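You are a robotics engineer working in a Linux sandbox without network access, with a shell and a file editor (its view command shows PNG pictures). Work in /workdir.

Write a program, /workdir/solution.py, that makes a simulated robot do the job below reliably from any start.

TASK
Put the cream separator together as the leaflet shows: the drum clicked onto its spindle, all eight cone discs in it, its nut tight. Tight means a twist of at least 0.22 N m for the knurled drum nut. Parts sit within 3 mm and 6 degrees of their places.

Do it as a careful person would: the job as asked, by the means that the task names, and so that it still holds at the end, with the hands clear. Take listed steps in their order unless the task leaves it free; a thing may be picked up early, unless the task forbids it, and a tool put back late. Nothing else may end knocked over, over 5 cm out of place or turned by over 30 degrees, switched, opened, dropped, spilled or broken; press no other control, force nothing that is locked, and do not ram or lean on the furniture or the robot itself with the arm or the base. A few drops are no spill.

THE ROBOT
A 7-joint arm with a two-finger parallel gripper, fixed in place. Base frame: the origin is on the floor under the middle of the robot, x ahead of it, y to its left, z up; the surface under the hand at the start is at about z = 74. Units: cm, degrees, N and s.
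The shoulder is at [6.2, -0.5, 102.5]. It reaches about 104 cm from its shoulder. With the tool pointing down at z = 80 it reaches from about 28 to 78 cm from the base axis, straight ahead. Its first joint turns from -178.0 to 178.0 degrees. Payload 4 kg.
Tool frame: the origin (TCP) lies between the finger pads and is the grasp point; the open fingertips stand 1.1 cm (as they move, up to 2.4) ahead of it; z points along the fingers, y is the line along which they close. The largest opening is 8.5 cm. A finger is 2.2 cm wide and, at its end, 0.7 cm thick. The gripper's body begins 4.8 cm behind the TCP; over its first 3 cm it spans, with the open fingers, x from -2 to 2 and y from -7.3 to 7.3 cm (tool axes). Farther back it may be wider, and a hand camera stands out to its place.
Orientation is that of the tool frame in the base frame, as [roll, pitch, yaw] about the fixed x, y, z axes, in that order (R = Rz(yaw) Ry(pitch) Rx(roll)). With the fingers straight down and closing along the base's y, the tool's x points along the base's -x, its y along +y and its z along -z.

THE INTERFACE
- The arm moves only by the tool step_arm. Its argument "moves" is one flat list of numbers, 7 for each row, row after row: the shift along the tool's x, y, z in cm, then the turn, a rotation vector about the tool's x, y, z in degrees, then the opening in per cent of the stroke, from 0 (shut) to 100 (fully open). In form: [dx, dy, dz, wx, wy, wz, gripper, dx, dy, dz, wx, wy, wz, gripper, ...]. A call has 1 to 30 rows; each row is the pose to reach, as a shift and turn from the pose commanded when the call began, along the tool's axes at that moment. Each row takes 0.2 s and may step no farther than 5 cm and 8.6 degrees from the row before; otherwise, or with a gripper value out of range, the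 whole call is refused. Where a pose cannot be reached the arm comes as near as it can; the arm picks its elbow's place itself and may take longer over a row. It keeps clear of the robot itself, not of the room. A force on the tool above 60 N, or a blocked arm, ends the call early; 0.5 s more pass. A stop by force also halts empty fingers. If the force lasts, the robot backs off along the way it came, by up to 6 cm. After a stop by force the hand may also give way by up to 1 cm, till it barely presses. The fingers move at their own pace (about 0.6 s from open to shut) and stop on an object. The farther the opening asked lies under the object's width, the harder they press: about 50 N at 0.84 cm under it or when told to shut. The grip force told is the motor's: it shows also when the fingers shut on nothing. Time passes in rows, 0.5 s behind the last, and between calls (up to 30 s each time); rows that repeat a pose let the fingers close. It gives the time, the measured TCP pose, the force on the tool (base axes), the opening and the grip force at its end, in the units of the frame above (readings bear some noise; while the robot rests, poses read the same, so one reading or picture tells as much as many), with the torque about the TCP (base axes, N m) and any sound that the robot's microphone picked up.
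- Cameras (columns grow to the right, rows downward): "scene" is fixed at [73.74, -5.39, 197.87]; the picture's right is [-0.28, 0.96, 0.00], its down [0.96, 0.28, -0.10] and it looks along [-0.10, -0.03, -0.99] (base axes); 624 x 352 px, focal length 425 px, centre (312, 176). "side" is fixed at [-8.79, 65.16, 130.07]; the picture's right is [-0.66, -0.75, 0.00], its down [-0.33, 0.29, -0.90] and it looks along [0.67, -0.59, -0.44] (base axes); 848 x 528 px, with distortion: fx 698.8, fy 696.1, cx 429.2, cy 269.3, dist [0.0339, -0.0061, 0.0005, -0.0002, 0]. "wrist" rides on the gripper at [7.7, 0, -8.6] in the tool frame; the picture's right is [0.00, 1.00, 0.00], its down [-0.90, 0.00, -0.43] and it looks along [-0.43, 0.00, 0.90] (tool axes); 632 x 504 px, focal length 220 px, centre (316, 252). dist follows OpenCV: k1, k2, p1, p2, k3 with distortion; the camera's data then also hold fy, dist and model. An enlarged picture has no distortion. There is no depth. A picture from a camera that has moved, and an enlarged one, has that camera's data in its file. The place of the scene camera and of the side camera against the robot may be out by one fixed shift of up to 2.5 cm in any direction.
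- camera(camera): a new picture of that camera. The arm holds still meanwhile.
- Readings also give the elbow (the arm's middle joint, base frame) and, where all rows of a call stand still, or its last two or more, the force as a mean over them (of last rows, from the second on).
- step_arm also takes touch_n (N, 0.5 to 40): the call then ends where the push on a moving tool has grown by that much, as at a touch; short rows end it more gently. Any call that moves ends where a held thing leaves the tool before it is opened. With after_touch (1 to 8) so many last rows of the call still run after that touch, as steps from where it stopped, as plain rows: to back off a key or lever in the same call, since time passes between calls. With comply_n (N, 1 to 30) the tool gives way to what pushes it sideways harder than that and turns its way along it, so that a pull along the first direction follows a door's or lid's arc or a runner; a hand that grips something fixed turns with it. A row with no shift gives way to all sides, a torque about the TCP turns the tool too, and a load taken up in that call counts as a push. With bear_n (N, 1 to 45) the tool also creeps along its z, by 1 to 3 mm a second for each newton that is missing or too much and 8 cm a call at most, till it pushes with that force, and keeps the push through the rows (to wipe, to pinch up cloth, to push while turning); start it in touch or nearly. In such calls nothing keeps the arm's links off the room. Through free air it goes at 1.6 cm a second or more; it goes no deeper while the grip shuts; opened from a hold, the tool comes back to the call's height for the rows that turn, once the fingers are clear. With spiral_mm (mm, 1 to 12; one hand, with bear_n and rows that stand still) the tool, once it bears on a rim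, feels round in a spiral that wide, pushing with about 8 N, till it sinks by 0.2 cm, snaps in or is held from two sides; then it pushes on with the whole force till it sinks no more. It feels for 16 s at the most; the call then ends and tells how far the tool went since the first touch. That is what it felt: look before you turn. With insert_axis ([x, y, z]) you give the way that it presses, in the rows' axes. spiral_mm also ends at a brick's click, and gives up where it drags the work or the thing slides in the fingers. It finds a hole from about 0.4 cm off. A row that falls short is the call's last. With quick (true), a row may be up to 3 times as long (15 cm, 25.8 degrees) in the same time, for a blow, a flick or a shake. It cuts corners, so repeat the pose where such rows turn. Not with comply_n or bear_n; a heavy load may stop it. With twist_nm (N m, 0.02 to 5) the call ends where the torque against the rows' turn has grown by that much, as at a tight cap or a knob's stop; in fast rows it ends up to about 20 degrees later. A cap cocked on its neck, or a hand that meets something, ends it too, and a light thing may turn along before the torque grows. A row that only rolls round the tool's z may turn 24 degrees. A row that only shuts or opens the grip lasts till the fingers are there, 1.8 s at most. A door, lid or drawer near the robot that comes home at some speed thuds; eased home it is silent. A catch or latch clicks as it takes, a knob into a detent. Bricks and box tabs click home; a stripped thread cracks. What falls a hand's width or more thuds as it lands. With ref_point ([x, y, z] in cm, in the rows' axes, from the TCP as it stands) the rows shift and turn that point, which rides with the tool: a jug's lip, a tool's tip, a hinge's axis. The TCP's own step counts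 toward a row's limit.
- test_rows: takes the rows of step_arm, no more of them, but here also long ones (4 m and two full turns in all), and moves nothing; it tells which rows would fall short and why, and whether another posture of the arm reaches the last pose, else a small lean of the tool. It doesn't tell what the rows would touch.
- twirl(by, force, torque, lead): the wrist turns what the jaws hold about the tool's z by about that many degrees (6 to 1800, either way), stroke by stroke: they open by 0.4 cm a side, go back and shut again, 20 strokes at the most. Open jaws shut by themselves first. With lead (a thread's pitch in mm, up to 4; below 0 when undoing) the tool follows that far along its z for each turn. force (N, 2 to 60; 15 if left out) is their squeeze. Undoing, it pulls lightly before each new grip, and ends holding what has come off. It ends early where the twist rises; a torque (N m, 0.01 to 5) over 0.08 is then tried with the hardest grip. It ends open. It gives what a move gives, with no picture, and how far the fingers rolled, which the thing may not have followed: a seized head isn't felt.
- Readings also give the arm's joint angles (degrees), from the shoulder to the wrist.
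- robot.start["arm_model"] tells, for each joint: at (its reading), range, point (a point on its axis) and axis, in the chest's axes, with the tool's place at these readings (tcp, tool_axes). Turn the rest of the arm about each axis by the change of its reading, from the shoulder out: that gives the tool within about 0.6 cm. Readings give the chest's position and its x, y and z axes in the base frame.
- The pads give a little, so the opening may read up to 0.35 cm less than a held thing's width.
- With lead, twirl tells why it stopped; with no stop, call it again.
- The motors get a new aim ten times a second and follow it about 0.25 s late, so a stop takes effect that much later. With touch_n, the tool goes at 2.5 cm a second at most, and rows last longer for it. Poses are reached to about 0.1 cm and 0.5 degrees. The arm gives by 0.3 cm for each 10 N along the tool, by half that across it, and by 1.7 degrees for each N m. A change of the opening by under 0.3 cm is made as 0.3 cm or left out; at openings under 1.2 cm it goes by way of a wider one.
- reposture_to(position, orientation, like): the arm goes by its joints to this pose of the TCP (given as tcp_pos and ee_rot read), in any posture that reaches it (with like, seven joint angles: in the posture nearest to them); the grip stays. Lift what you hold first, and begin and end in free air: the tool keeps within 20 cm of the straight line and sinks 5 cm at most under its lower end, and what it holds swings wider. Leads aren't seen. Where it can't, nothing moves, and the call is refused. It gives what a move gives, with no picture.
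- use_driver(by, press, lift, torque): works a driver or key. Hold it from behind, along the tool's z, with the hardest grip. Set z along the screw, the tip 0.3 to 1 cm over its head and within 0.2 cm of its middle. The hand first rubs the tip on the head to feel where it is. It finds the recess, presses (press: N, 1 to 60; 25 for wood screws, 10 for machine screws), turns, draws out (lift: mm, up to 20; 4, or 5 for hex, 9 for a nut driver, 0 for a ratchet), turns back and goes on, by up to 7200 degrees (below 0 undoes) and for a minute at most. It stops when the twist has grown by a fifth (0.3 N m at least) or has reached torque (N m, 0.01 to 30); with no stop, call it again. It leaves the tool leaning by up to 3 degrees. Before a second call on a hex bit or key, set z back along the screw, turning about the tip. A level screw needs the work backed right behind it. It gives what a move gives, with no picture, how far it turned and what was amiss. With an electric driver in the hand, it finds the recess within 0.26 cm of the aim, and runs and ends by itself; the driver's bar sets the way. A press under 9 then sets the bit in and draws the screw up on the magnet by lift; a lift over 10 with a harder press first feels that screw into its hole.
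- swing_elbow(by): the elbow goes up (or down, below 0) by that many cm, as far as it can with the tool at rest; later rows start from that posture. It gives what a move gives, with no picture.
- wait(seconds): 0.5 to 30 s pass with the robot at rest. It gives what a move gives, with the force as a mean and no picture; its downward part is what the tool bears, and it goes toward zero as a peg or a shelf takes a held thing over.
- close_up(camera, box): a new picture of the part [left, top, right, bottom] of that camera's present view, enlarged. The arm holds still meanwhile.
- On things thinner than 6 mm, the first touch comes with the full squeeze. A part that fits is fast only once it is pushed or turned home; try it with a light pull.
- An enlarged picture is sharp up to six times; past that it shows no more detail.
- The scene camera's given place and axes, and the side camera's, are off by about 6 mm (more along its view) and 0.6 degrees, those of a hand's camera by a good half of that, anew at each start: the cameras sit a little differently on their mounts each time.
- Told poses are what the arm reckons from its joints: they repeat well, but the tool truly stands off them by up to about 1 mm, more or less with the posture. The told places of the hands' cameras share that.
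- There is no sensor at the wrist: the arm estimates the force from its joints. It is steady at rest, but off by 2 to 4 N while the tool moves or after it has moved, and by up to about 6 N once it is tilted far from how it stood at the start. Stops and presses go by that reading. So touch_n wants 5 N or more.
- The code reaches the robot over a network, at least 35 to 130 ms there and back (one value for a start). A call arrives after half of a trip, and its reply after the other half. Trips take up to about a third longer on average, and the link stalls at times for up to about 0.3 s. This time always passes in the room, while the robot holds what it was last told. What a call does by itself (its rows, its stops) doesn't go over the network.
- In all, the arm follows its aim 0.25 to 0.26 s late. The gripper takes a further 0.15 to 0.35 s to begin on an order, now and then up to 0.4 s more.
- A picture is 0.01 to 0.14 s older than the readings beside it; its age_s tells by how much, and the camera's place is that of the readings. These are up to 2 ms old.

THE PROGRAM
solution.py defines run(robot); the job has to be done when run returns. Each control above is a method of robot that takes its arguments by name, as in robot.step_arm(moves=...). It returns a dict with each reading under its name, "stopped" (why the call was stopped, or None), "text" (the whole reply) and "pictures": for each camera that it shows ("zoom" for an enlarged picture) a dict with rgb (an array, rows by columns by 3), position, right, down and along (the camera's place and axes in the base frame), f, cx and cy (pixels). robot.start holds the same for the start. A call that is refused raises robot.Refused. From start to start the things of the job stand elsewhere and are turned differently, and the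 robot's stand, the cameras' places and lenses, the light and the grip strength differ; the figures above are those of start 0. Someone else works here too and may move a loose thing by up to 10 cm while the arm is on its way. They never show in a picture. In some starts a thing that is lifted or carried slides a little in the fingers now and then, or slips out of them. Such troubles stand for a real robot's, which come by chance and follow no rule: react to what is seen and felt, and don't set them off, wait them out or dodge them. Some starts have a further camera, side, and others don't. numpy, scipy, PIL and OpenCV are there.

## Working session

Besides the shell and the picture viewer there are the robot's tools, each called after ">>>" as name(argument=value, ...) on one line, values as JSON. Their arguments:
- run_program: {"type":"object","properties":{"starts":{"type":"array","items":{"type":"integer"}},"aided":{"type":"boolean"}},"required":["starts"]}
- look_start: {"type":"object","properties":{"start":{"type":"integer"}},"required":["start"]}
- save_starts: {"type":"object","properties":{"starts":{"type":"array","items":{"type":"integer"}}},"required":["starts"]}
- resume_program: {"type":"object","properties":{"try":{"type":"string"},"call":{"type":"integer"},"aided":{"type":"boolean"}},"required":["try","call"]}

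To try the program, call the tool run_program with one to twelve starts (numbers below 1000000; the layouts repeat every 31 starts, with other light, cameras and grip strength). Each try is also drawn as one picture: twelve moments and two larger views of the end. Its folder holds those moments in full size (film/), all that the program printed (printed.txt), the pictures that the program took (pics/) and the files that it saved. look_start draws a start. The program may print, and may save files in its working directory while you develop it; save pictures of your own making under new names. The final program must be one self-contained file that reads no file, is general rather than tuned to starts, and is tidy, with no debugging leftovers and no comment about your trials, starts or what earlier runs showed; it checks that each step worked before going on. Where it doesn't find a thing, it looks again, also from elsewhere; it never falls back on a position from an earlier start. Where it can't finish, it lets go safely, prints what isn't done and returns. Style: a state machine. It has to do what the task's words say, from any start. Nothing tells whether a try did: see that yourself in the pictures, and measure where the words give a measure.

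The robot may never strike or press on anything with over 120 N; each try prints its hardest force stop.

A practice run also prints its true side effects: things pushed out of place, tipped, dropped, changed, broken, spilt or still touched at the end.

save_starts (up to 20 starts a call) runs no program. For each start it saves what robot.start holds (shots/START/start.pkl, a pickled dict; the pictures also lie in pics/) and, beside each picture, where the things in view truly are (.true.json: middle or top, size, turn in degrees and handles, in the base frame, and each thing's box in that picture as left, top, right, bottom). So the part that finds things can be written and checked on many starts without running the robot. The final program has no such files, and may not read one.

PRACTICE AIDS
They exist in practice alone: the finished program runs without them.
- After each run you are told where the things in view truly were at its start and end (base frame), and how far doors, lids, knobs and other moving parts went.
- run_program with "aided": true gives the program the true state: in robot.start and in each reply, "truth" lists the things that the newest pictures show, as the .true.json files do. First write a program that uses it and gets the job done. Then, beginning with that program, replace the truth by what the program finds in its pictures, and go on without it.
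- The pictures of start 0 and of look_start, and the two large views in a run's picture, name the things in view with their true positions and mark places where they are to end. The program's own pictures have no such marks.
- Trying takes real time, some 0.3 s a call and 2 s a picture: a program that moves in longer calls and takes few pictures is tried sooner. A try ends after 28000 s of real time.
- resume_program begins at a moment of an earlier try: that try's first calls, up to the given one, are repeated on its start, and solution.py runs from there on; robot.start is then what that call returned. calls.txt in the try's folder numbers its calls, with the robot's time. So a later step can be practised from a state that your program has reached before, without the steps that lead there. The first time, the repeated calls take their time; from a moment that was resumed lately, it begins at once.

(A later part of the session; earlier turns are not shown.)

View /workdir/v/a.png

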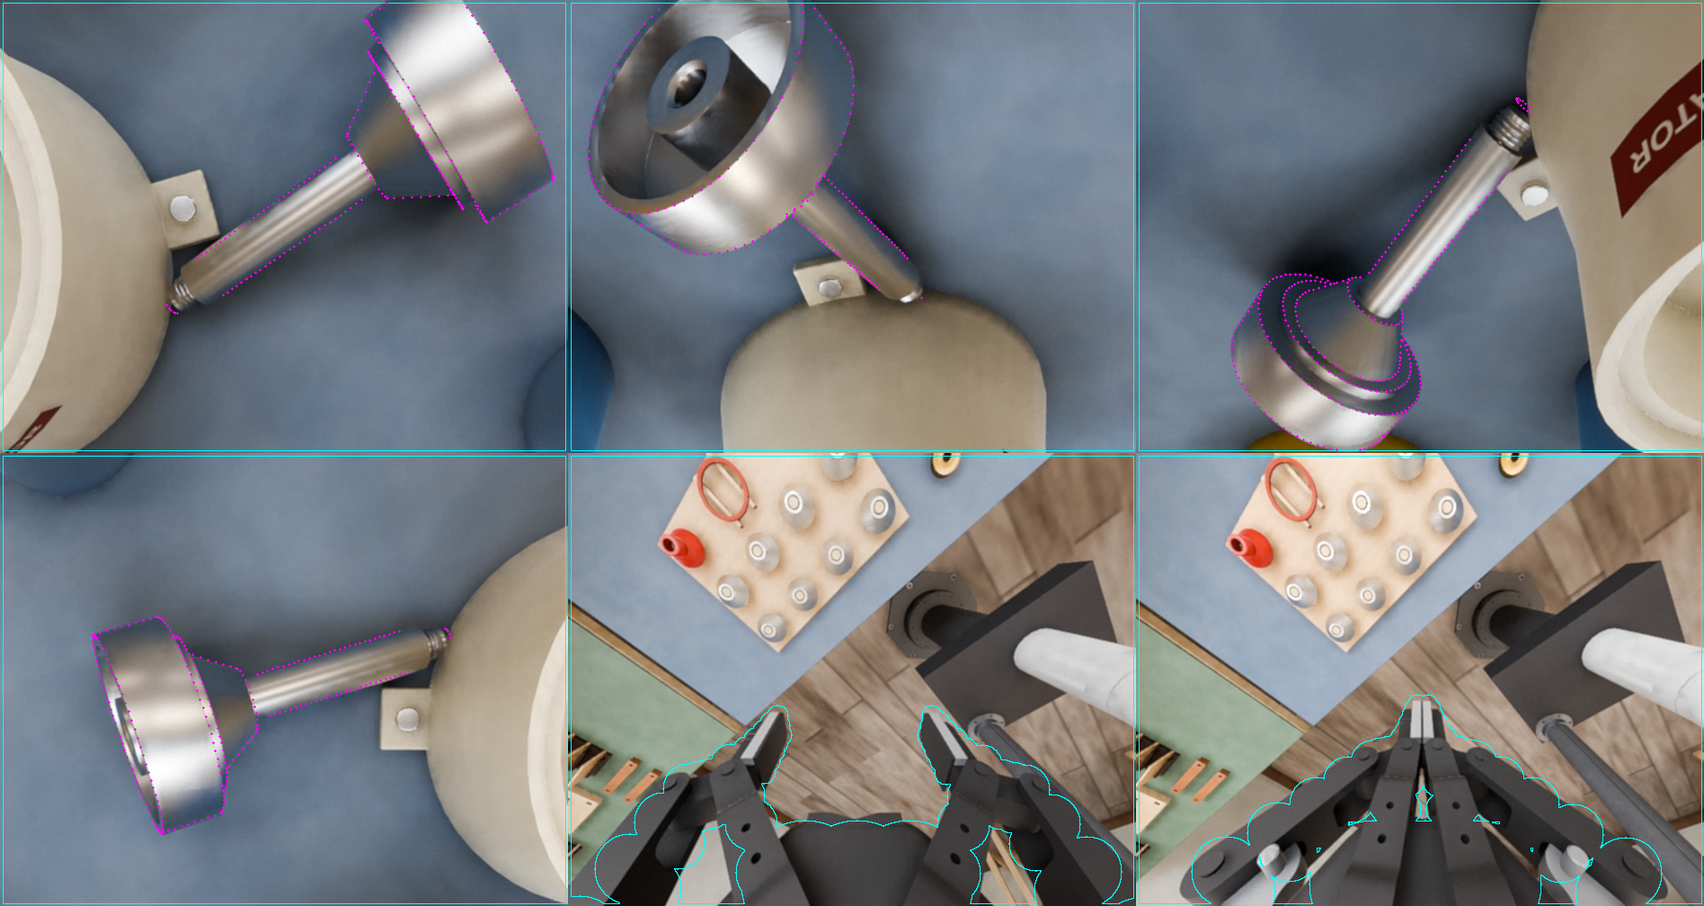

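```bash
cd /workdir && ls && cat src/p1_shapes.py
```

```text
cal0.npy
dev.py
drumax.npy
m1.py
m2.py
m3.py
m4.py
m5.py
meas.py
mont.py
pics
runs
shots
solution.py
src
start0
t1.py
v
"""Assembles the cream separator as its leaflet shows.

Every part is a body of revolution. The hand camera finds the parts by their round edges, measures
how each one sits in the fingers and checks where it ends up. Units: cm, degrees, N.
"""
import itertools
from dataclasses import dataclass, field, replace

import cv2
import numpy as np
from scipy import ndimage
from scipy.spatial.transform import Rotation

TABLE = 74.0
UP = np.array([0.0, 0.0, 1.0])
DOWN = np.diag([-1.0, 1.0, -1.0])


class Setback(Exception):
    """A step did not work; it may be tried again."""


# ---------------------------------------------------------------- geometry

def about_z(angle):
    c, s = np.cos(np.radians(angle)), np.sin(np.radians(angle))
    return np.array([[c, -s, 0], [s, c, 0], [0, 0, 1.0]])


def about_y(angle):
    c, s = np.cos(np.radians(angle)), np.sin(np.radians(angle))
    return np.array([[c, 0, s], [0, 1.0, 0], [-s, 0, c]])


def turn(vector):
    return Rotation.from_rotvec(vector, degrees=True).as_matrix()


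def turn_vector(matrix):
    return Rotation.from_matrix(matrix).as_rotvec(degrees=True)


def unit(vector):
    return vector / np.maximum(np.linalg.norm(vector, axis=-1, keepdims=True), 1e-9)


def wrap(angle):
    return (angle + 180.0) % 360.0 - 180.0


def bearing(vector):
    return np.degrees(np.arctan2(vector[1], vector[0]))


def angle_between(a, b):
    return np.degrees(np.arccos(np.clip(a @ b, -1, 1)))


def swing(a, b):
    """The shortest turn that takes direction a to direction b."""
    return turn(unit(np.cross(a, b)) * angle_between(a, b))


def circle(radius, height, angles):
    angles = np.radians(angles)
    return np.stack([radius * np.cos(angles), radius * np.sin(angles), np.full(len(angles), height)], 1)


@dataclass(frozen=True, eq=False)
class Pose:
    R: np.ndarray
    p: np.ndarray

    def __mul__(self, other):
        return Pose(self.R @ other.R, self.R @ other.p + self.p)

    @property
    def axis(self):
        return self.R[:, 2]

    @property
    def tilt(self):
        return angle_between(self.axis, UP)

    def inverse(self):
        return Pose(self.R.T, -self.R.T @ self.p)

    def to_world(self, points):
        return np.asarray(points) @ self.R.T + self.p

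    def to_local(self, points):
        return (np.asarray(points) - self.p) @ self.R

    def shifted(self, shift):
        return Pose(self.R, self.p + shift)

    def raised(self, height):
        return self.shifted(height * UP)

    def spun(self, angle):
        return Pose(self.R @ about_z(angle), self.p)

    def gap(self, other):
        """Distance and angle to another pose."""
        return np.linalg.norm(other.p - self.p), np.linalg.norm(turn_vector(self.R.T @ other.R))

    def toward(self, other, share):
        return Pose(self.R @ turn(share * turn_vector(self.R.T @ other.R)), self.p + share * (other.p - self.p))


def upright(x, y, z, yaw=0.0):
    return Pose(about_z(yaw), np.array([x, y, z], float))


# ---------------------------------------------------------------- the parts

@dataclass(eq=False)
class Shape:
    """A body of revolution, in (radius, height) pairs from the middle of its foot."""
    name: str
    outline: list                                  # its section
    marks: list = field(default_factory=list)      # the round edges that show best from above
    rims: list = field(default_factory=list)       # further round edges
    flanks: list = field(default_factory=list)     # straight sides, whose silhouettes show
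    colour: str = 'steel'
    patch: tuple = (0.0, 0.0)                      # a circle that shows the colour

    CELL = 0.04
    BORDER = 3.0

    def __post_init__(self):
        section = np.array(self.outline, float)
        self.radius, self.height = section.max(0)
        cells = np.zeros((int((self.height + 2 * self.BORDER) / self.CELL),
                          int((self.radius + self.BORDER) / self.CELL)), np.uint8)
        cv2.fillPoly(cells, [np.round((section + [0, self.BORDER]) / self.CELL).astype(np.int32)], 1)
        self.field = self.CELL * (ndimage.distance_transform_edt(cells == 0) - ndimage.distance_transform_edt(cells))
        self.skin = np.concatenate([circle(r, z, np.arange(0, 360, 30 if r > 2 else 90)) for r, z in self.hull()])

    def hull(self):
        """Points along the outer side of the section, 2 cm apart at most."""
        corners = cv2.convexHull(np.float32(self.outline))[:, 0]
        return [a + (b - a) * share for a, b in zip(corners, np.roll(corners, -1, 0))
                for share in np.arange(0, 1, 1 / np.ceil(np.linalg.norm(b - a) / 2))]

    def distance(self, points):
        """Signed distance of points, given in the part's frame, from its surface."""
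        rows = (points[..., 2] + self.BORDER) / self.CELL
        cols = np.hypot(points[..., 0], points[..., 1]) / self.CELL
        near_rows = np.clip(rows, 0, self.field.shape[0] - 1)
        near_cols = np.minimum(cols, self.field.shape[1] - 1)
        beyond = self.CELL * np.hypot(rows - near_rows, cols - near_cols)
        return self.field[np.rint(near_rows).astype(int), np.rint(near_cols).astype(int)] + 0.9 * beyond


def post(name, radius, height):
    return Shape(name, [(0, 0), (radius, 0), (radius, height), (0, height)])


def seat_lip(top):
    """The stepped rim of a stacking part, from its outer wall over to its inner wall."""
    return [(6.05, top - 0.9), (6.72, top - 0.9), (6.72, top), (6.42, top), (6.26, top - 0.28),
            (6.26, top - 0.8), (5.7, top - 0.8)]


def cone_disc(top):
    return [(0.86, top), (1.24, top), (1.38, top - 0.14), (1.38, 1.72), (2.72, 0.35), (2.72, 0), (2.3, 0), (0.86, 1.5)]


HOUSING = Shape(
    'housing',
    [(0, 0), (7.55, 0), (7.55, 1), (6.8, 6), (6.8, 10.32), (6.42, 10.32), (6.26, 10.05), (6.26, 9.5), (5.6, 9.5),
     (5.6, 6), (1.1, 6), (1.1, 6.28), (0.5, 6.28), (0.5, 7.72), (0.36, 7.86), (0, 7.86)],
    marks=[(6.8, 10.32), (5.6, 9.5), (1.1, 6.28)], rims=[(0.36, 7.86)], colour='ivory', patch=(5.9, 9.5))
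DRUM = Shape(
    'drum base',
    [(0, 1.9), (0.55, 1.9), (0.55, 0), (1.35, 0), (1.35, 1.8), (3.15, 1.8), (3.15, 0), (3.55, 0), (3.55, 2.2),
     (2.8, 2.2), (2.8, 2.6), (2.3, 2.6), (1.2, 4.4), (0.78, 4.4), (0.78, 11.7), (0.55, 12), (0.55, 12.65),
     (0.4, 12.8), (0, 12.8)],
    marks=[(3.55, 2.2), (2.8, 2.6), (2.3, 2.6), (1.2, 4.4)], rims=[(3.55, 0), (0.4, 12.8)],
    flanks=[((3.55, 0), (3.55, 2.2)), ((2.3, 2.6), (1.2, 4.4)), ((0.78, 4.4), (0.78, 11.7))], patch=(3.2, 2.2))
RING = Shape(
    'rubber ring', [(2.98, 0), (3.55, 0), (3.55, 0.5), (2.98, 0.5)],
    marks=[(3.55, 0.5), (2.98, 0.5)], rims=[(3.55, 0), (2.98, 0)], colour='red', patch=(3.27, 0.5))
DISC = Shape(
    'cone disc', cone_disc(2.2),
    marks=[(0.86, 2.2), (1.26, 2.18), (2.72, 0.35)], rims=[(2.72, 0)], flanks=[((2.72, 0.35), (1.38, 1.72))],
    patch=(1.9, 1.2))
NECKED = Shape(
    'necked disc', cone_disc(3.7),
    marks=[(0.86, 3.7), (1.26, 3.68), (2.72, 0.33)], rims=[(2.72, 0)],
    flanks=[((2.72, 0.35), (1.38, 1.72)), ((1.38, 1.72), (1.38, 3.56))], colour='red', patch=(2.1, 1.0))
HOOD = Shape(
    'drum hood', [(3.1, 0), (3.4, 0), (3.4, 5.3), (1.8, 7.48), (1.8, 8.8), (1.48, 8.8), (1.48, 7.2), (3.1, 5.1)],
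    marks=[(1.8, 8.8), (1.48, 8.8), (3.4, 5.3)], rims=[(1.8, 7.48), (3.4, 0)],
    flanks=[((3.4, 0), (3.4, 5.3)), ((3.4, 5.3), (1.8, 7.48))], patch=(1.64, 8.8))
NUT = Shape(
    'drum nut', [(0.64, 0), (1.9, 0), (1.9, 1.28), (0.64, 1.28)],
    marks=[(1.9, 1.28), (0.64, 1.28)], rims=[(1.9, 0), (0.64, 0)], colour='brass', patch=(1.3, 1.28))
MILK = Shape(
    'milk spout', [(5.7, 0), (6.05, 0)] + seat_lip(8.4) + [(5.7, 5.5), (2.28, 7.4), (2.28, 7.1), (5.7, 5.2)],
    marks=[(6.72, 8.4), (5.7, 7.6), (2.28, 7.4)], rims=[(6.05, 0)], flanks=[((6.05, 0), (6.05, 7.5))],
    colour='blue', patch=(3.6, 6.7))
CREAM = Shape(
    'cream spout', [(2.28, 0), (6.05, 0)] + seat_lip(3.6) + [(5.7, 0.3), (2.28, 0.3)],
    marks=[(6.72, 3.6), (5.7, 2.8), (2.28, 0.28)], rims=[(6.05, 0)], colour='yellow', patch=(3.6, 0.3))
CHAMBER = Shape(
    'float chamber',
    [(0, 0), (6.05, 0)] + seat_lip(3.8) + [(5.7, 0.3), (2.94, 0.3), (2.94, 1), (2.66, 1), (2.66, 0.3), (0, 0.3)],
    marks=[(6.72, 3.8), (6.08, 3.02), (2.94, 1)], rims=[(2.66, 1), (6.05, 0)], colour='white', patch=(4.0, 0.3))
FLOAT = Shape(
    'float', [(0, 0), (2.2, 0), (2.4, 0.2), (2.4, 2), (2.2, 2.2), (0, 2.2)],
    marks=[(2.4, 2.0)], rims=[(2.2, 2.2), (2.4, 0.2)], flanks=[((2.4, 0.2), (2.4, 2))],
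    colour='orange', patch=(1.2, 2.2))
TANK = Shape(
    'milk tank',
    [(0, 0), (6.05, 0), (6.05, 1.1), (8.15, 3.85), (8.15, 8.5), (7.9, 8.5), (7.9, 3.9), (5.7, 1.1), (5.7, 0.3),
     (0.9, 0.3), (0.9, 1.8), (0.75, 1.9), (0.6, 1.8), (0.6, 0.3), (0, 0.3)],
    marks=[(8.15, 8.45), (7.9, 8.5), (0.8, 1.85)], rims=[(8.15, 3.85)], colour='white', patch=(3.0, 0.3))
PLUG = Shape(
    'plug', [(0, 0), (0.4, 0), (0.52, 0.2), (0.52, 7), (1.1, 7), (1.1, 9.02), (0.9, 9.2), (0, 9.2)],
    marks=[(1.1, 9.02)], rims=[(0.9, 9.2), (1.1, 7)], flanks=[((1.1, 7), (1.1, 9.02)), ((0.52, 2.4), (0.52, 7))],
    colour='green', patch=(0.45, 9.2))

# The heights over the table at which the parts stand on the board.
BOARD_TOP = 0.8
ON_BOARD = {RING: 1.8, DISC: 2.0, NECKED: 2.0, PLUG: BOARD_TOP}


@dataclass(eq=False)
class Body:
    """A part in a place. A spout's channel and the housing's label lie along its x."""
    shape: Shape
    pose: Pose

    @property
    def middle(self):
        return self.pose.to_world([0, 0, self.shape.height / 2])

    @property
    def top(self):
        return self.pose.to_world(self.shape.skin)[:, 2].max()

    def distance(self, points):
        return self.shape.distance(self.pose.to_local(points))


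# ---------------------------------------------------------------- the hand

FULL_OPENING = 8.52


def fingertip(opening):
    """How far the fingertips stand ahead of the TCP."""
    return np.sqrt(5.75 ** 2 - (3.7 - (FULL_OPENING - opening) / 2) ** 2) - 3.3


def hand_balls(opening):
    """The fingers and the rest of the hand, as two arrays of balls (x, y, z, radius) in the tool frame."""
    tip, half = fingertip(opening), opening / 2
    crank = np.radians(40.06 - 6.9) - np.arcsin((half - 0.56) / 5.75)
    crank_end = np.array([3.06 + 3.17 * np.cos(crank), -8.35 + 3.17 * np.sin(crank)])
    knuckle, heel = np.array([half + 2.3, tip - 5.0]), np.array([half + 0.76, tip - 4.45])
    fingers, rest = [], []
    for side in (-1, 1):
        for x, back in itertools.product((-0.75, 0, 0.75), (0.35, 1.0, 1.7, 2.4, 3.1)):
            fingers.append((x, side * (half + 0.35), tip - back, 0.35))
            fingers.append((x, side * (half + 0.3 + 0.2 * back), tip - back, 0.35))
        for a, b, wide, radius in ((crank_end, knuckle, 0.6, 0.75), (knuckle, heel, 0.6, 0.75),
                                   (heel, np.array([1.32, -7.75]), 1.35, 0.55)):
            for x, (y, z) in itertools.product((-wide, wide), np.linspace(a, b, 5)):
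                rest.append((x, side * y, z, radius))
    rest += [(0, y, -6.4, 1.6) for y in (-1.5, 0, 1.5)]
    rest += [(*point, 1.3) for point in circle(2.6, -9.1, np.arange(0, 360, 45))]
    rest += [(0, 0, z, 4.2) for z in np.arange(-12.5, -29, -3)] + [(0, y, -31, 4.6) for y in (-2, 2)]
    rest += [(-4.4, y, z, 1.4) for y in (-0.7, 0.7) for z in (-9.5, -11, -12.5)]
    rest += [(8.5, 0, -9.9, 2.1), (5.6, 0, -11.6, 0.9)] + [(6.4, y, -16, 2.0) for y in (-3, 0, 3)]
    return np.array(fingers), np.array(rest)
```

```bash
cd /workdir && cat src/p2_vision.py dev.py t1.py src/dev1.py; cat mont.py
```

```text
# ---------------------------------------------------------------- pictures

def told_camera(data):
    left, _, right = np.linalg.svd(np.array([data['right'], data['down'], data['along']], float).T)
    return Pose(left @ right, np.array(data['position'], float))


def tool_pose(reply):
    return Pose(Rotation.from_euler('xyz', reply['ee_rot'], degrees=True).as_matrix(), np.array(reply['tcp_pos'], float))


class Mount:
    """Where the hand camera sits on the tool: as told, and how far it truly stands off that."""

    def __init__(self, start):
        self.told = tool_pose(start).inverse() * told_camera(start['pictures']['wrist'])
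        self.error = Pose(np.eye(3), np.zeros(3))

    @property
    def pose(self):
        return self.told * self.error


class Picture:
    """A picture of the hand camera."""

    def __init__(self, data, mount, opening):
        self.mount = mount
        self.hand = told_camera(data) * mount.told.inverse()
        self.rgb = np.asarray(data['rgb'])[..., :3]
        self.smooth = cv2.GaussianBlur(self.rgb.astype(np.float32), (0, 0), 1.0)
        self.f = data['f']
        self.centre = np.array([data['cx'], data['cy']]) - 0.5
        self.size = np.array(self.rgb.shape[1::-1])
        self.free = self.free_of_hand(opening)

    @property
    def camera(self):
        return self.hand * self.mount.pose

    def pixels(self, seen):
        return self.centre + self.f * seen[..., :2] / np.maximum(seen[..., 2:], 0.1)

    def project(self, points):
        return self.pixels(self.camera.to_local(points))

    def free_of_hand(self, opening):
        """The mask of the pixels that the fingers leave free."""
        free = np.ones(self.rgb.shape[:2], np.uint8)
        balls = np.concatenate(hand_balls(opening))
        balls = balls[balls[:, 2] > -8]
        seen = self.mount.pose.to_local(balls[:, :3])
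        for pixel, depth, radius in zip(self.pixels(seen), seen[:, 2], balls[:, 3]):
            if depth > 1:
                cv2.circle(free, tuple(int(v) for v in pixel), int(self.f * (radius + 0.22) / depth) + 1, 0, -1)
        free[:3], free[-3:], free[:, :3], free[:, -3:] = 0, 0, 0, 0
        return free

    def shows(self, pixels):
        return self.lookup(self.free, pixels) > 0

    def lookup(self, image, pixels):
        at = np.clip(np.rint(pixels), 0, self.size - 1).astype(int)
        return image[at[..., 1], at[..., 0]]

    def sample(self, pixels):
        """Colours at a two-dimensional array of pixel positions."""
        pixels = pixels.astype(np.float32)
        return cv2.remap(self.smooth, pixels[..., 0], pixels[..., 1], cv2.INTER_LINEAR, borderMode=cv2.BORDER_REPLICATE)

    def unhidden(self, points, bodies):
        """Which of the points are in view, with the bodies in the way."""
        seen = self.shows(self.project(points))
        rays = points[:, None] + unit(self.camera.p - points)[:, None] * (0.2 * 1.09 ** np.arange(52))[:, None]
        for body in bodies:
            if np.linalg.norm(rays[::4, ::4] - body.middle, axis=2).min() < body.shape.radius + body.shape.height:
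                seen &= body.distance(rays).min(1) > -0.07
        return seen


def edge_field(image, floor):
    """Edge strength (0 to 1) and direction, as the cosine and sine of twice its angle."""
    gx, gy = (cv2.Sobel(image, cv2.CV_32F, *order, scale=0.125) for order in ((1, 0), (0, 1)))
    xx, yy, xy = (gx * gx).sum(2), (gy * gy).sum(2), (gx * gy).sum(2)
    total = xx + yy + floor ** 2
    return (xx - yy) / total, 2 * xy / total


def model_edges(body, eye, spacing=0.25):
    """Points on a body's round edges and silhouettes as seen from the point eye, and their directions."""
    shape, points, directions = body.shape, [], []
    for radius, height in shape.marks + shape.rims:
        count = int(np.clip(2 * np.pi * radius / spacing, 20, 80))
        angles = np.arange(count) * 360 / count
        points.append(circle(radius, height, angles))
        directions.append(circle(1, 0, angles + 90))
    local = body.pose.to_local(eye)
    for (r0, z0), (r1, z1) in shape.flanks:
        cosine = (r0 + (r1 - r0) * (local[2] - z0) / (z1 - z0)) / max(np.hypot(*local[:2]), 1e-6)
        if abs(cosine) < 0.95:
            sides = bearing(local) + np.degrees(np.arccos(cosine)) * np.array([-1, 1])
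            for a, b in zip(circle(r0, z0, sides), circle(r1, z1, sides)):
                shares = np.linspace(0.1, 0.9, max(3, int((z1 - z0) / spacing)))
                points.append(a + shares[:, None] * (b - a))
                directions.append(np.tile(unit(b - a), (len(shares), 1)))
    return body.pose.to_world(np.concatenate(points)), np.concatenate(directions) @ body.pose.R.T


def visible_edges(picture, body, others=(), spacing=0.25):
    """The model's edge points that are in view, with their normals in the picture."""
    points, directions = model_edges(body, picture.camera.p, spacing)
    seen = picture.unhidden(points, [body, *others])
    points, directions = points[seen], directions[seen]
    along = unit(picture.project(points + 0.01 * directions) - picture.project(points))
    return points, along[:, ::-1] * [1, -1]


def find_edges(picture, points, normals, reach):
    """The offset in pixels of the likeliest edge along each normal, and its weight (0 to 1)."""
    steps = np.arange(-np.ceil(reach) - 2, np.ceil(reach) + 2.1, 0.5)
    lines = picture.project(points)[:, None] + steps[:, None] * normals[:, None]
    aside = 1.5 * (normals[:, ::-1] * [1, -1])[:, None]
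    colours = (picture.sample(lines - aside) + picture.sample(lines) + picture.sample(lines + aside)) / 3
    slope = np.linalg.norm(colours[:, 2:] - colours[:, :-2], axis=2)
    before, here, after = slope[:, :-2], slope[:, 1:-1], slope[:, 2:]
    peak = (here >= before) & (here > after) & (here > 1.5)
    strength = here / (here + 6)
    best = np.argmax(peak * strength * np.exp(-(steps[2:-2] / (reach + 1)) ** 2), axis=1)
    at = np.arange(len(points)), best
    fine = 0.25 * (before[at] - after[at]) / np.minimum(before[at] - 2 * here[at] + after[at], -1e-6)
    return steps[2:-2][best] + np.clip(fine, -0.25, 0.25), peak[at] * strength[at]


@dataclass
class Fit:
    body: Body
    support: float      # the share of the model's edges that the pictures bear out
    count: int          # how many edge points were in view


def fit(body, pictures, slack, others=(), reach=0.4, free_mount=False):
    """Moves a body until its edges lie on those of the pictures.

    slack tells how far it may be off: along its x, y and z, and about its x and y.
    With free_mount the camera's place on the tool is corrected as well.
    """
    first, mount = body.pose, pictures[0].mount
    pivot = Pose(np.eye(3), np.array([0, 0, np.mean([z for _, z in body.shape.marks])]))
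    first_error = mount.error
    spread = np.array([*slack, *([0.5] * 3 + [0.6] * 3 if free_mount else [])], float)

    def poses(state):
        pose = first * pivot * Pose(turn([*state[3:5], 0]), state[:3]) * pivot.inverse()
        return pose, first_error * Pose(turn(state[8:]), state[5:8]) if free_mount else first_error

    state, support, count = np.zeros(len(spread)), 0.0, 0
    for width in np.geomspace(reach, 0.05, 6):
        pose, mount.error = poses(state)
        body = Body(body.shape, pose)
        found = []
        for picture in pictures:
            points, normals = visible_edges(picture, body, others)
            if len(points) >= 8:
                scale = picture.f / picture.camera.to_local(body.middle)[2]
                offsets, weights = find_edges(picture, points, normals, max(2.0, width * scale))
                targets = picture.project(points) + offsets[:, None] * normals
                found.append((picture, pose.to_local(points), normals, targets, weights, max(scale, 15.0)))
        if not found:
            return Fit(body, 0.0, 0)

        def misses(trial):
            trial_pose, error = poses(trial)
            return np.concatenate([
                ((picture.pixels((picture.hand * mount.told * error).to_local(trial_pose.to_world(local))) - targets)
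                 * normals).sum(1) / scale for picture, local, normals, targets, _, scale in found])

        weights = np.concatenate([entry[4] for entry in found])
        for _ in range(3):
            miss = misses(state)
            slopes = np.stack([(misses(state + step) - miss) / 1e-3 for step in 1e-3 * np.eye(len(state))], 1)
            trust = weights / (1 + (miss / (0.5 * width)) ** 2) / (0.1 + width) ** 2
            state -= np.linalg.solve(slopes.T @ (trust[:, None] * slopes) + np.diag(spread ** -2),
                                     slopes.T @ (trust * miss) + state / spread ** 2)
        support, count = np.mean((np.abs(misses(state)) < 0.06) & (weights > 0.25)), len(weights)
    pose, mount.error = poses(state)
    return Fit(Body(body.shape, pose), support, count)


def best_shift(body, pictures, shifts, others=(), blur=0.12):
    """Of the given shifts of a body, the one at which its edges show best, and its score (0 to 1)."""
    total, count = np.zeros(len(shifts)), 0
    for picture in pictures:
        points, normals = visible_edges(picture, body, others, spacing=0.5)
        if len(points) < 8:
            continue
        cosine, sine = blurred_field(picture, blur * picture.f / picture.camera.to_local(body.middle)[2])
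        pixels = picture.project(points + shifts[:, None])
        nx, ny = normals.T
        agreement = picture.lookup(cosine, pixels) * (nx * nx - ny * ny) + picture.lookup(sine, pixels) * 2 * nx * ny
        total, count = total + agreement.sum(1), count + len(points)
    best = np.argmax(total)
    return Body(body.shape, body.pose.shifted(shifts[best])), total[best] / max(count, 1)


def blurred_field(picture, width):
    """The picture's edge field, spread over so many pixels."""
    width = max(1, int(round(width)))
    cache = picture.__dict__.setdefault('fields', {})
    if width not in cache:
        parts = edge_field(picture.smooth, 3.0)
        cache[width] = [cv2.GaussianBlur(part, (0, 0), width) * picture.free * max(1.0, width / 2) for part in parts]
    return cache[width]


def level_shifts(reach, step):
    steps = np.arange(-reach, reach + step / 2, step)
    return np.array([(x, y, 0.0) for x in steps for y in steps if np.hypot(x, y) <= reach + step / 2])
import glob, pickle, json, time
from PIL import Image
from mont import mont
def load(parts='123456'):
    src=''.join(open(f).read() for f in sorted(glob.glob('/workdir/src/p[%s]*.py'%parts)))
    open('/tmp/sol_dev.py','w').write(src)
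    import importlib.util,sys
    sp=importlib.util.spec_from_file_location('sol_dev','/tmp/sol_dev.py'); m=importlib.util.module_from_spec(sp); sys.modules['sol_dev']=m; sp.loader.exec_module(m); return m
import numpy as np, cv2
def start(i): return pickle.load(open(f'/workdir/shots/{i%31}/start.pkl','rb'))
def pic(S,path,mount,w=None):
    p=pickle.load(open(path+'.pkl','rb')); p['rgb']=np.array(Image.open(path+'.png').convert('RGB'))
    return S.Picture(p,mount,p['width'] if w is None else w)
def ovs(S,i):
    m=S.Mount(start(i)); d=glob.glob(f'/workdir/runs/00[67]_start{i}')[0]
    return [pic(S,f'{d}/ov{k}',m) for k in range(3)]
def truth(i):
    T={}
    for c in ('scene','side','wrist'):
        for t in json.load(open(f'/workdir/shots/{i%31}/pics/000_{c}.true.json'))['things']: T[(t['name'],tuple(t['centre']))]=t
    return list(T.values())
def overlay(S,p,bodies,others=(),k=1,img=None,col=(255,0,255)):
    if img is None:
        img=cv2.resize(p.rgb,None,fx=k,fy=k,interpolation=cv2.INTER_CUBIC).copy()
        e=cv2.morphologyEx(cv2.resize(p.free,None,fx=k,fy=k),cv2.MORPH_GRADIENT,np.ones((2,2)))>0; img[e]=(0,255,255)
    for b in bodies:
        pts,_=S.visible_edges(p,b,[o for o in others if o is not b])
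        for u in p.project(pts): cv2.circle(img,tuple(int(round(x)) for x in (u+.5)*k-.5),1,col,-1)
    return img
from dev import *
S=load('12')
import itertools
m=S.Mount(start(0)); print(m.told.p, m.told.R)
ps=[pic(S,f'runs/005_start0/hous{k}',m) for k in range(14)]
def cal(idx):
    m.error=S.Pose(np.eye(3),np.zeros(3)); t=time.time()
    f=S.fit(S.Body(S.HOUSING,S.upright(58.3,-2.7,74)),[ps[k] for k in idx],(1,1,.1,.01,.01),reach=.8,free_mount=True)
    print(idx,np.round(f.body.pose.p,3),'%.2f'%f.support,f.count,np.round(m.error.p,3),np.round(S.turn_vector(m.error.R),2),'%.1fs'%(time.time()-t))
for idx in ([0,3,5,8],[0,3,5,10],[1,2,4,7,9],[13,3,5,7,9],[0,12,4,10,6],list(range(14))): cal(idx)
# drum
a=np.load('drumax.npy'); ax=S.unit(a[1]-a[0])
b=S.Body(S.DRUM,S.Pose(S.swing(S.UP,ax),a[0]-4.4*ax)); H=S.Body(S.HOUSING,S.upright(58.46,-2.91,74.09))
ds=[pic(S,f'runs/005_start0/drum{k}',m) for k in range(4)]+[pic(S,f'runs/004_start0/drum{k}',m) for k in range(2)]
f=S.fit(b,ds,(1,1,1,10,10),[H]); print(f.support,f.body.pose.p,f.body.pose.tilt,f.body.pose.to_world(S.DRUM.skin)[:,2].min())
ims=[overlay(S,p,[f.body],[H]) for p in ds[:2]+ds[3:5]]
for w in (100,0): ims.append(overlay(S,pic(S,f'runs/005_start0/w{w}',m),[]))
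mont(ims,'v/a.png',3,.9)
SH = np.array([6.0, 0, 102.5]); L1, L2, L3 = 42.1, 31.45, 30.95
def ik(R, p, swivel=0.):
    W = p - L3 * R[:, 2]; v = W - SH; d = np.linalg.norm(v)
    if d > L1 + L2 - .3: return None
    u = v / d; a = (L1 ** 2 - L2 ** 2 + d * d) / (2 * d); h = np.sqrt(max(L1 ** 2 - a * a, 0))
    up = np.array([0, 0, 1.]) - u[2] * u; up /= np.linalg.norm(up); s = np.radians(swivel)
    E = a * u + h * (np.cos(s) * up + np.sin(s) * np.cross(up, u))
    q1 = np.degrees(np.arctan2(E[1], E[0])); q2 = np.degrees(np.arccos(E[2] / L1))
    if E[:2] @ v[:2] < 0: q1 = (q1 + 360) % 360 - 180; q2 = -q2
    A = rz(q1) @ ry(q2); f = A.T @ (v - E) / L2
    q3 = -np.degrees(np.arctan2(f[1], f[0])); q4 = np.degrees(np.arccos(np.clip(f[2], -1, 1)))
    B = (A @ rz(-q3) @ ry(q4)).T @ R @ rz(180)
    q5 = -np.degrees(np.arctan2(B[1, 2], B[0, 2])); q6 = np.degrees(np.arccos(np.clip(B[2, 2], -1, 1)))
    C = (rz(-q5) @ ry(q6)).T @ B
    return np.array([q1, q2, q3, q4, q5, q6, -np.degrees(np.arctan2(C[1, 0], C[0, 0]))])
def jump(a, R, p, sw=0):
    q = ik(R, np.array(p, float), sw); t = a.r['time']
    if q is None: print('no ik', p); return False
    try:
        a.r = a.robot.reposture_to(position=[float(x) for x in p], orientation=[float(x) for x in Rot.from_matrix(R).as_euler('xyz', degrees=True)], like=[float(x) for x in q])
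    except a.robot.Refused as e:
        print('refused', e, np.round(q)); return False
    R1, p1 = pose_of(a.r)
    print('jump dt=%.1f' % (a.r['time'] - t), np.round(p, 1), 'err', np.round(p1 - p, 2), np.round(Rot.from_matrix(R.T @ R1).as_rotvec(degrees=True), 1), a.r['stopped'], np.round(q), np.round(np.array(a.r['joint angles']) - q, 1), a.r['contact_force'])
    return True
def vpose(X, dist, az, tilt, off=-12):
    R = rz(az) @ DOWN @ ry(tilt); c = np.array(X) - dist * (R @ ry(off) @ [0, 0, 1])
    return R, c - R @ [7.65, 0, -8.65]
import sys, numpy as np
from PIL import Image, ImageDraw
def mont(files, out, cols, scale=1.0, labels=None):
    ims=[f if isinstance(f,Image.Image) else (Image.fromarray(f) if isinstance(f,np.ndarray) else Image.open(f).convert('RGB')) for f in files]
    ims=[i.resize((int(i.width*scale),int(i.height*scale)),Image.LANCZOS) for i in ims]
    w=max(i.width for i in ims);h=max(i.height for i in ims)
    rows=(len(ims)+cols-1)//cols
    M=Image.new('RGB',(w*cols,h*rows))
    d=ImageDraw.Draw(M)
    for k,i in enumerate(ims):
        M.paste(i,((k%cols)*w,(k//cols)*h))
        if labels: d.text(((k%cols)*w+4,(k//cols)*h+4),str(labels[k]),fill=(255,255,0))
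    M.save(out)
if __name__=='__main__':
    out=sys.argv[1];cols=int(sys.argv[2]);scale=float(sys.argv[3]);fs=sys.argv[4:]
    mont(fs,out,cols,scale,[f[-28:] for f in fs])
```

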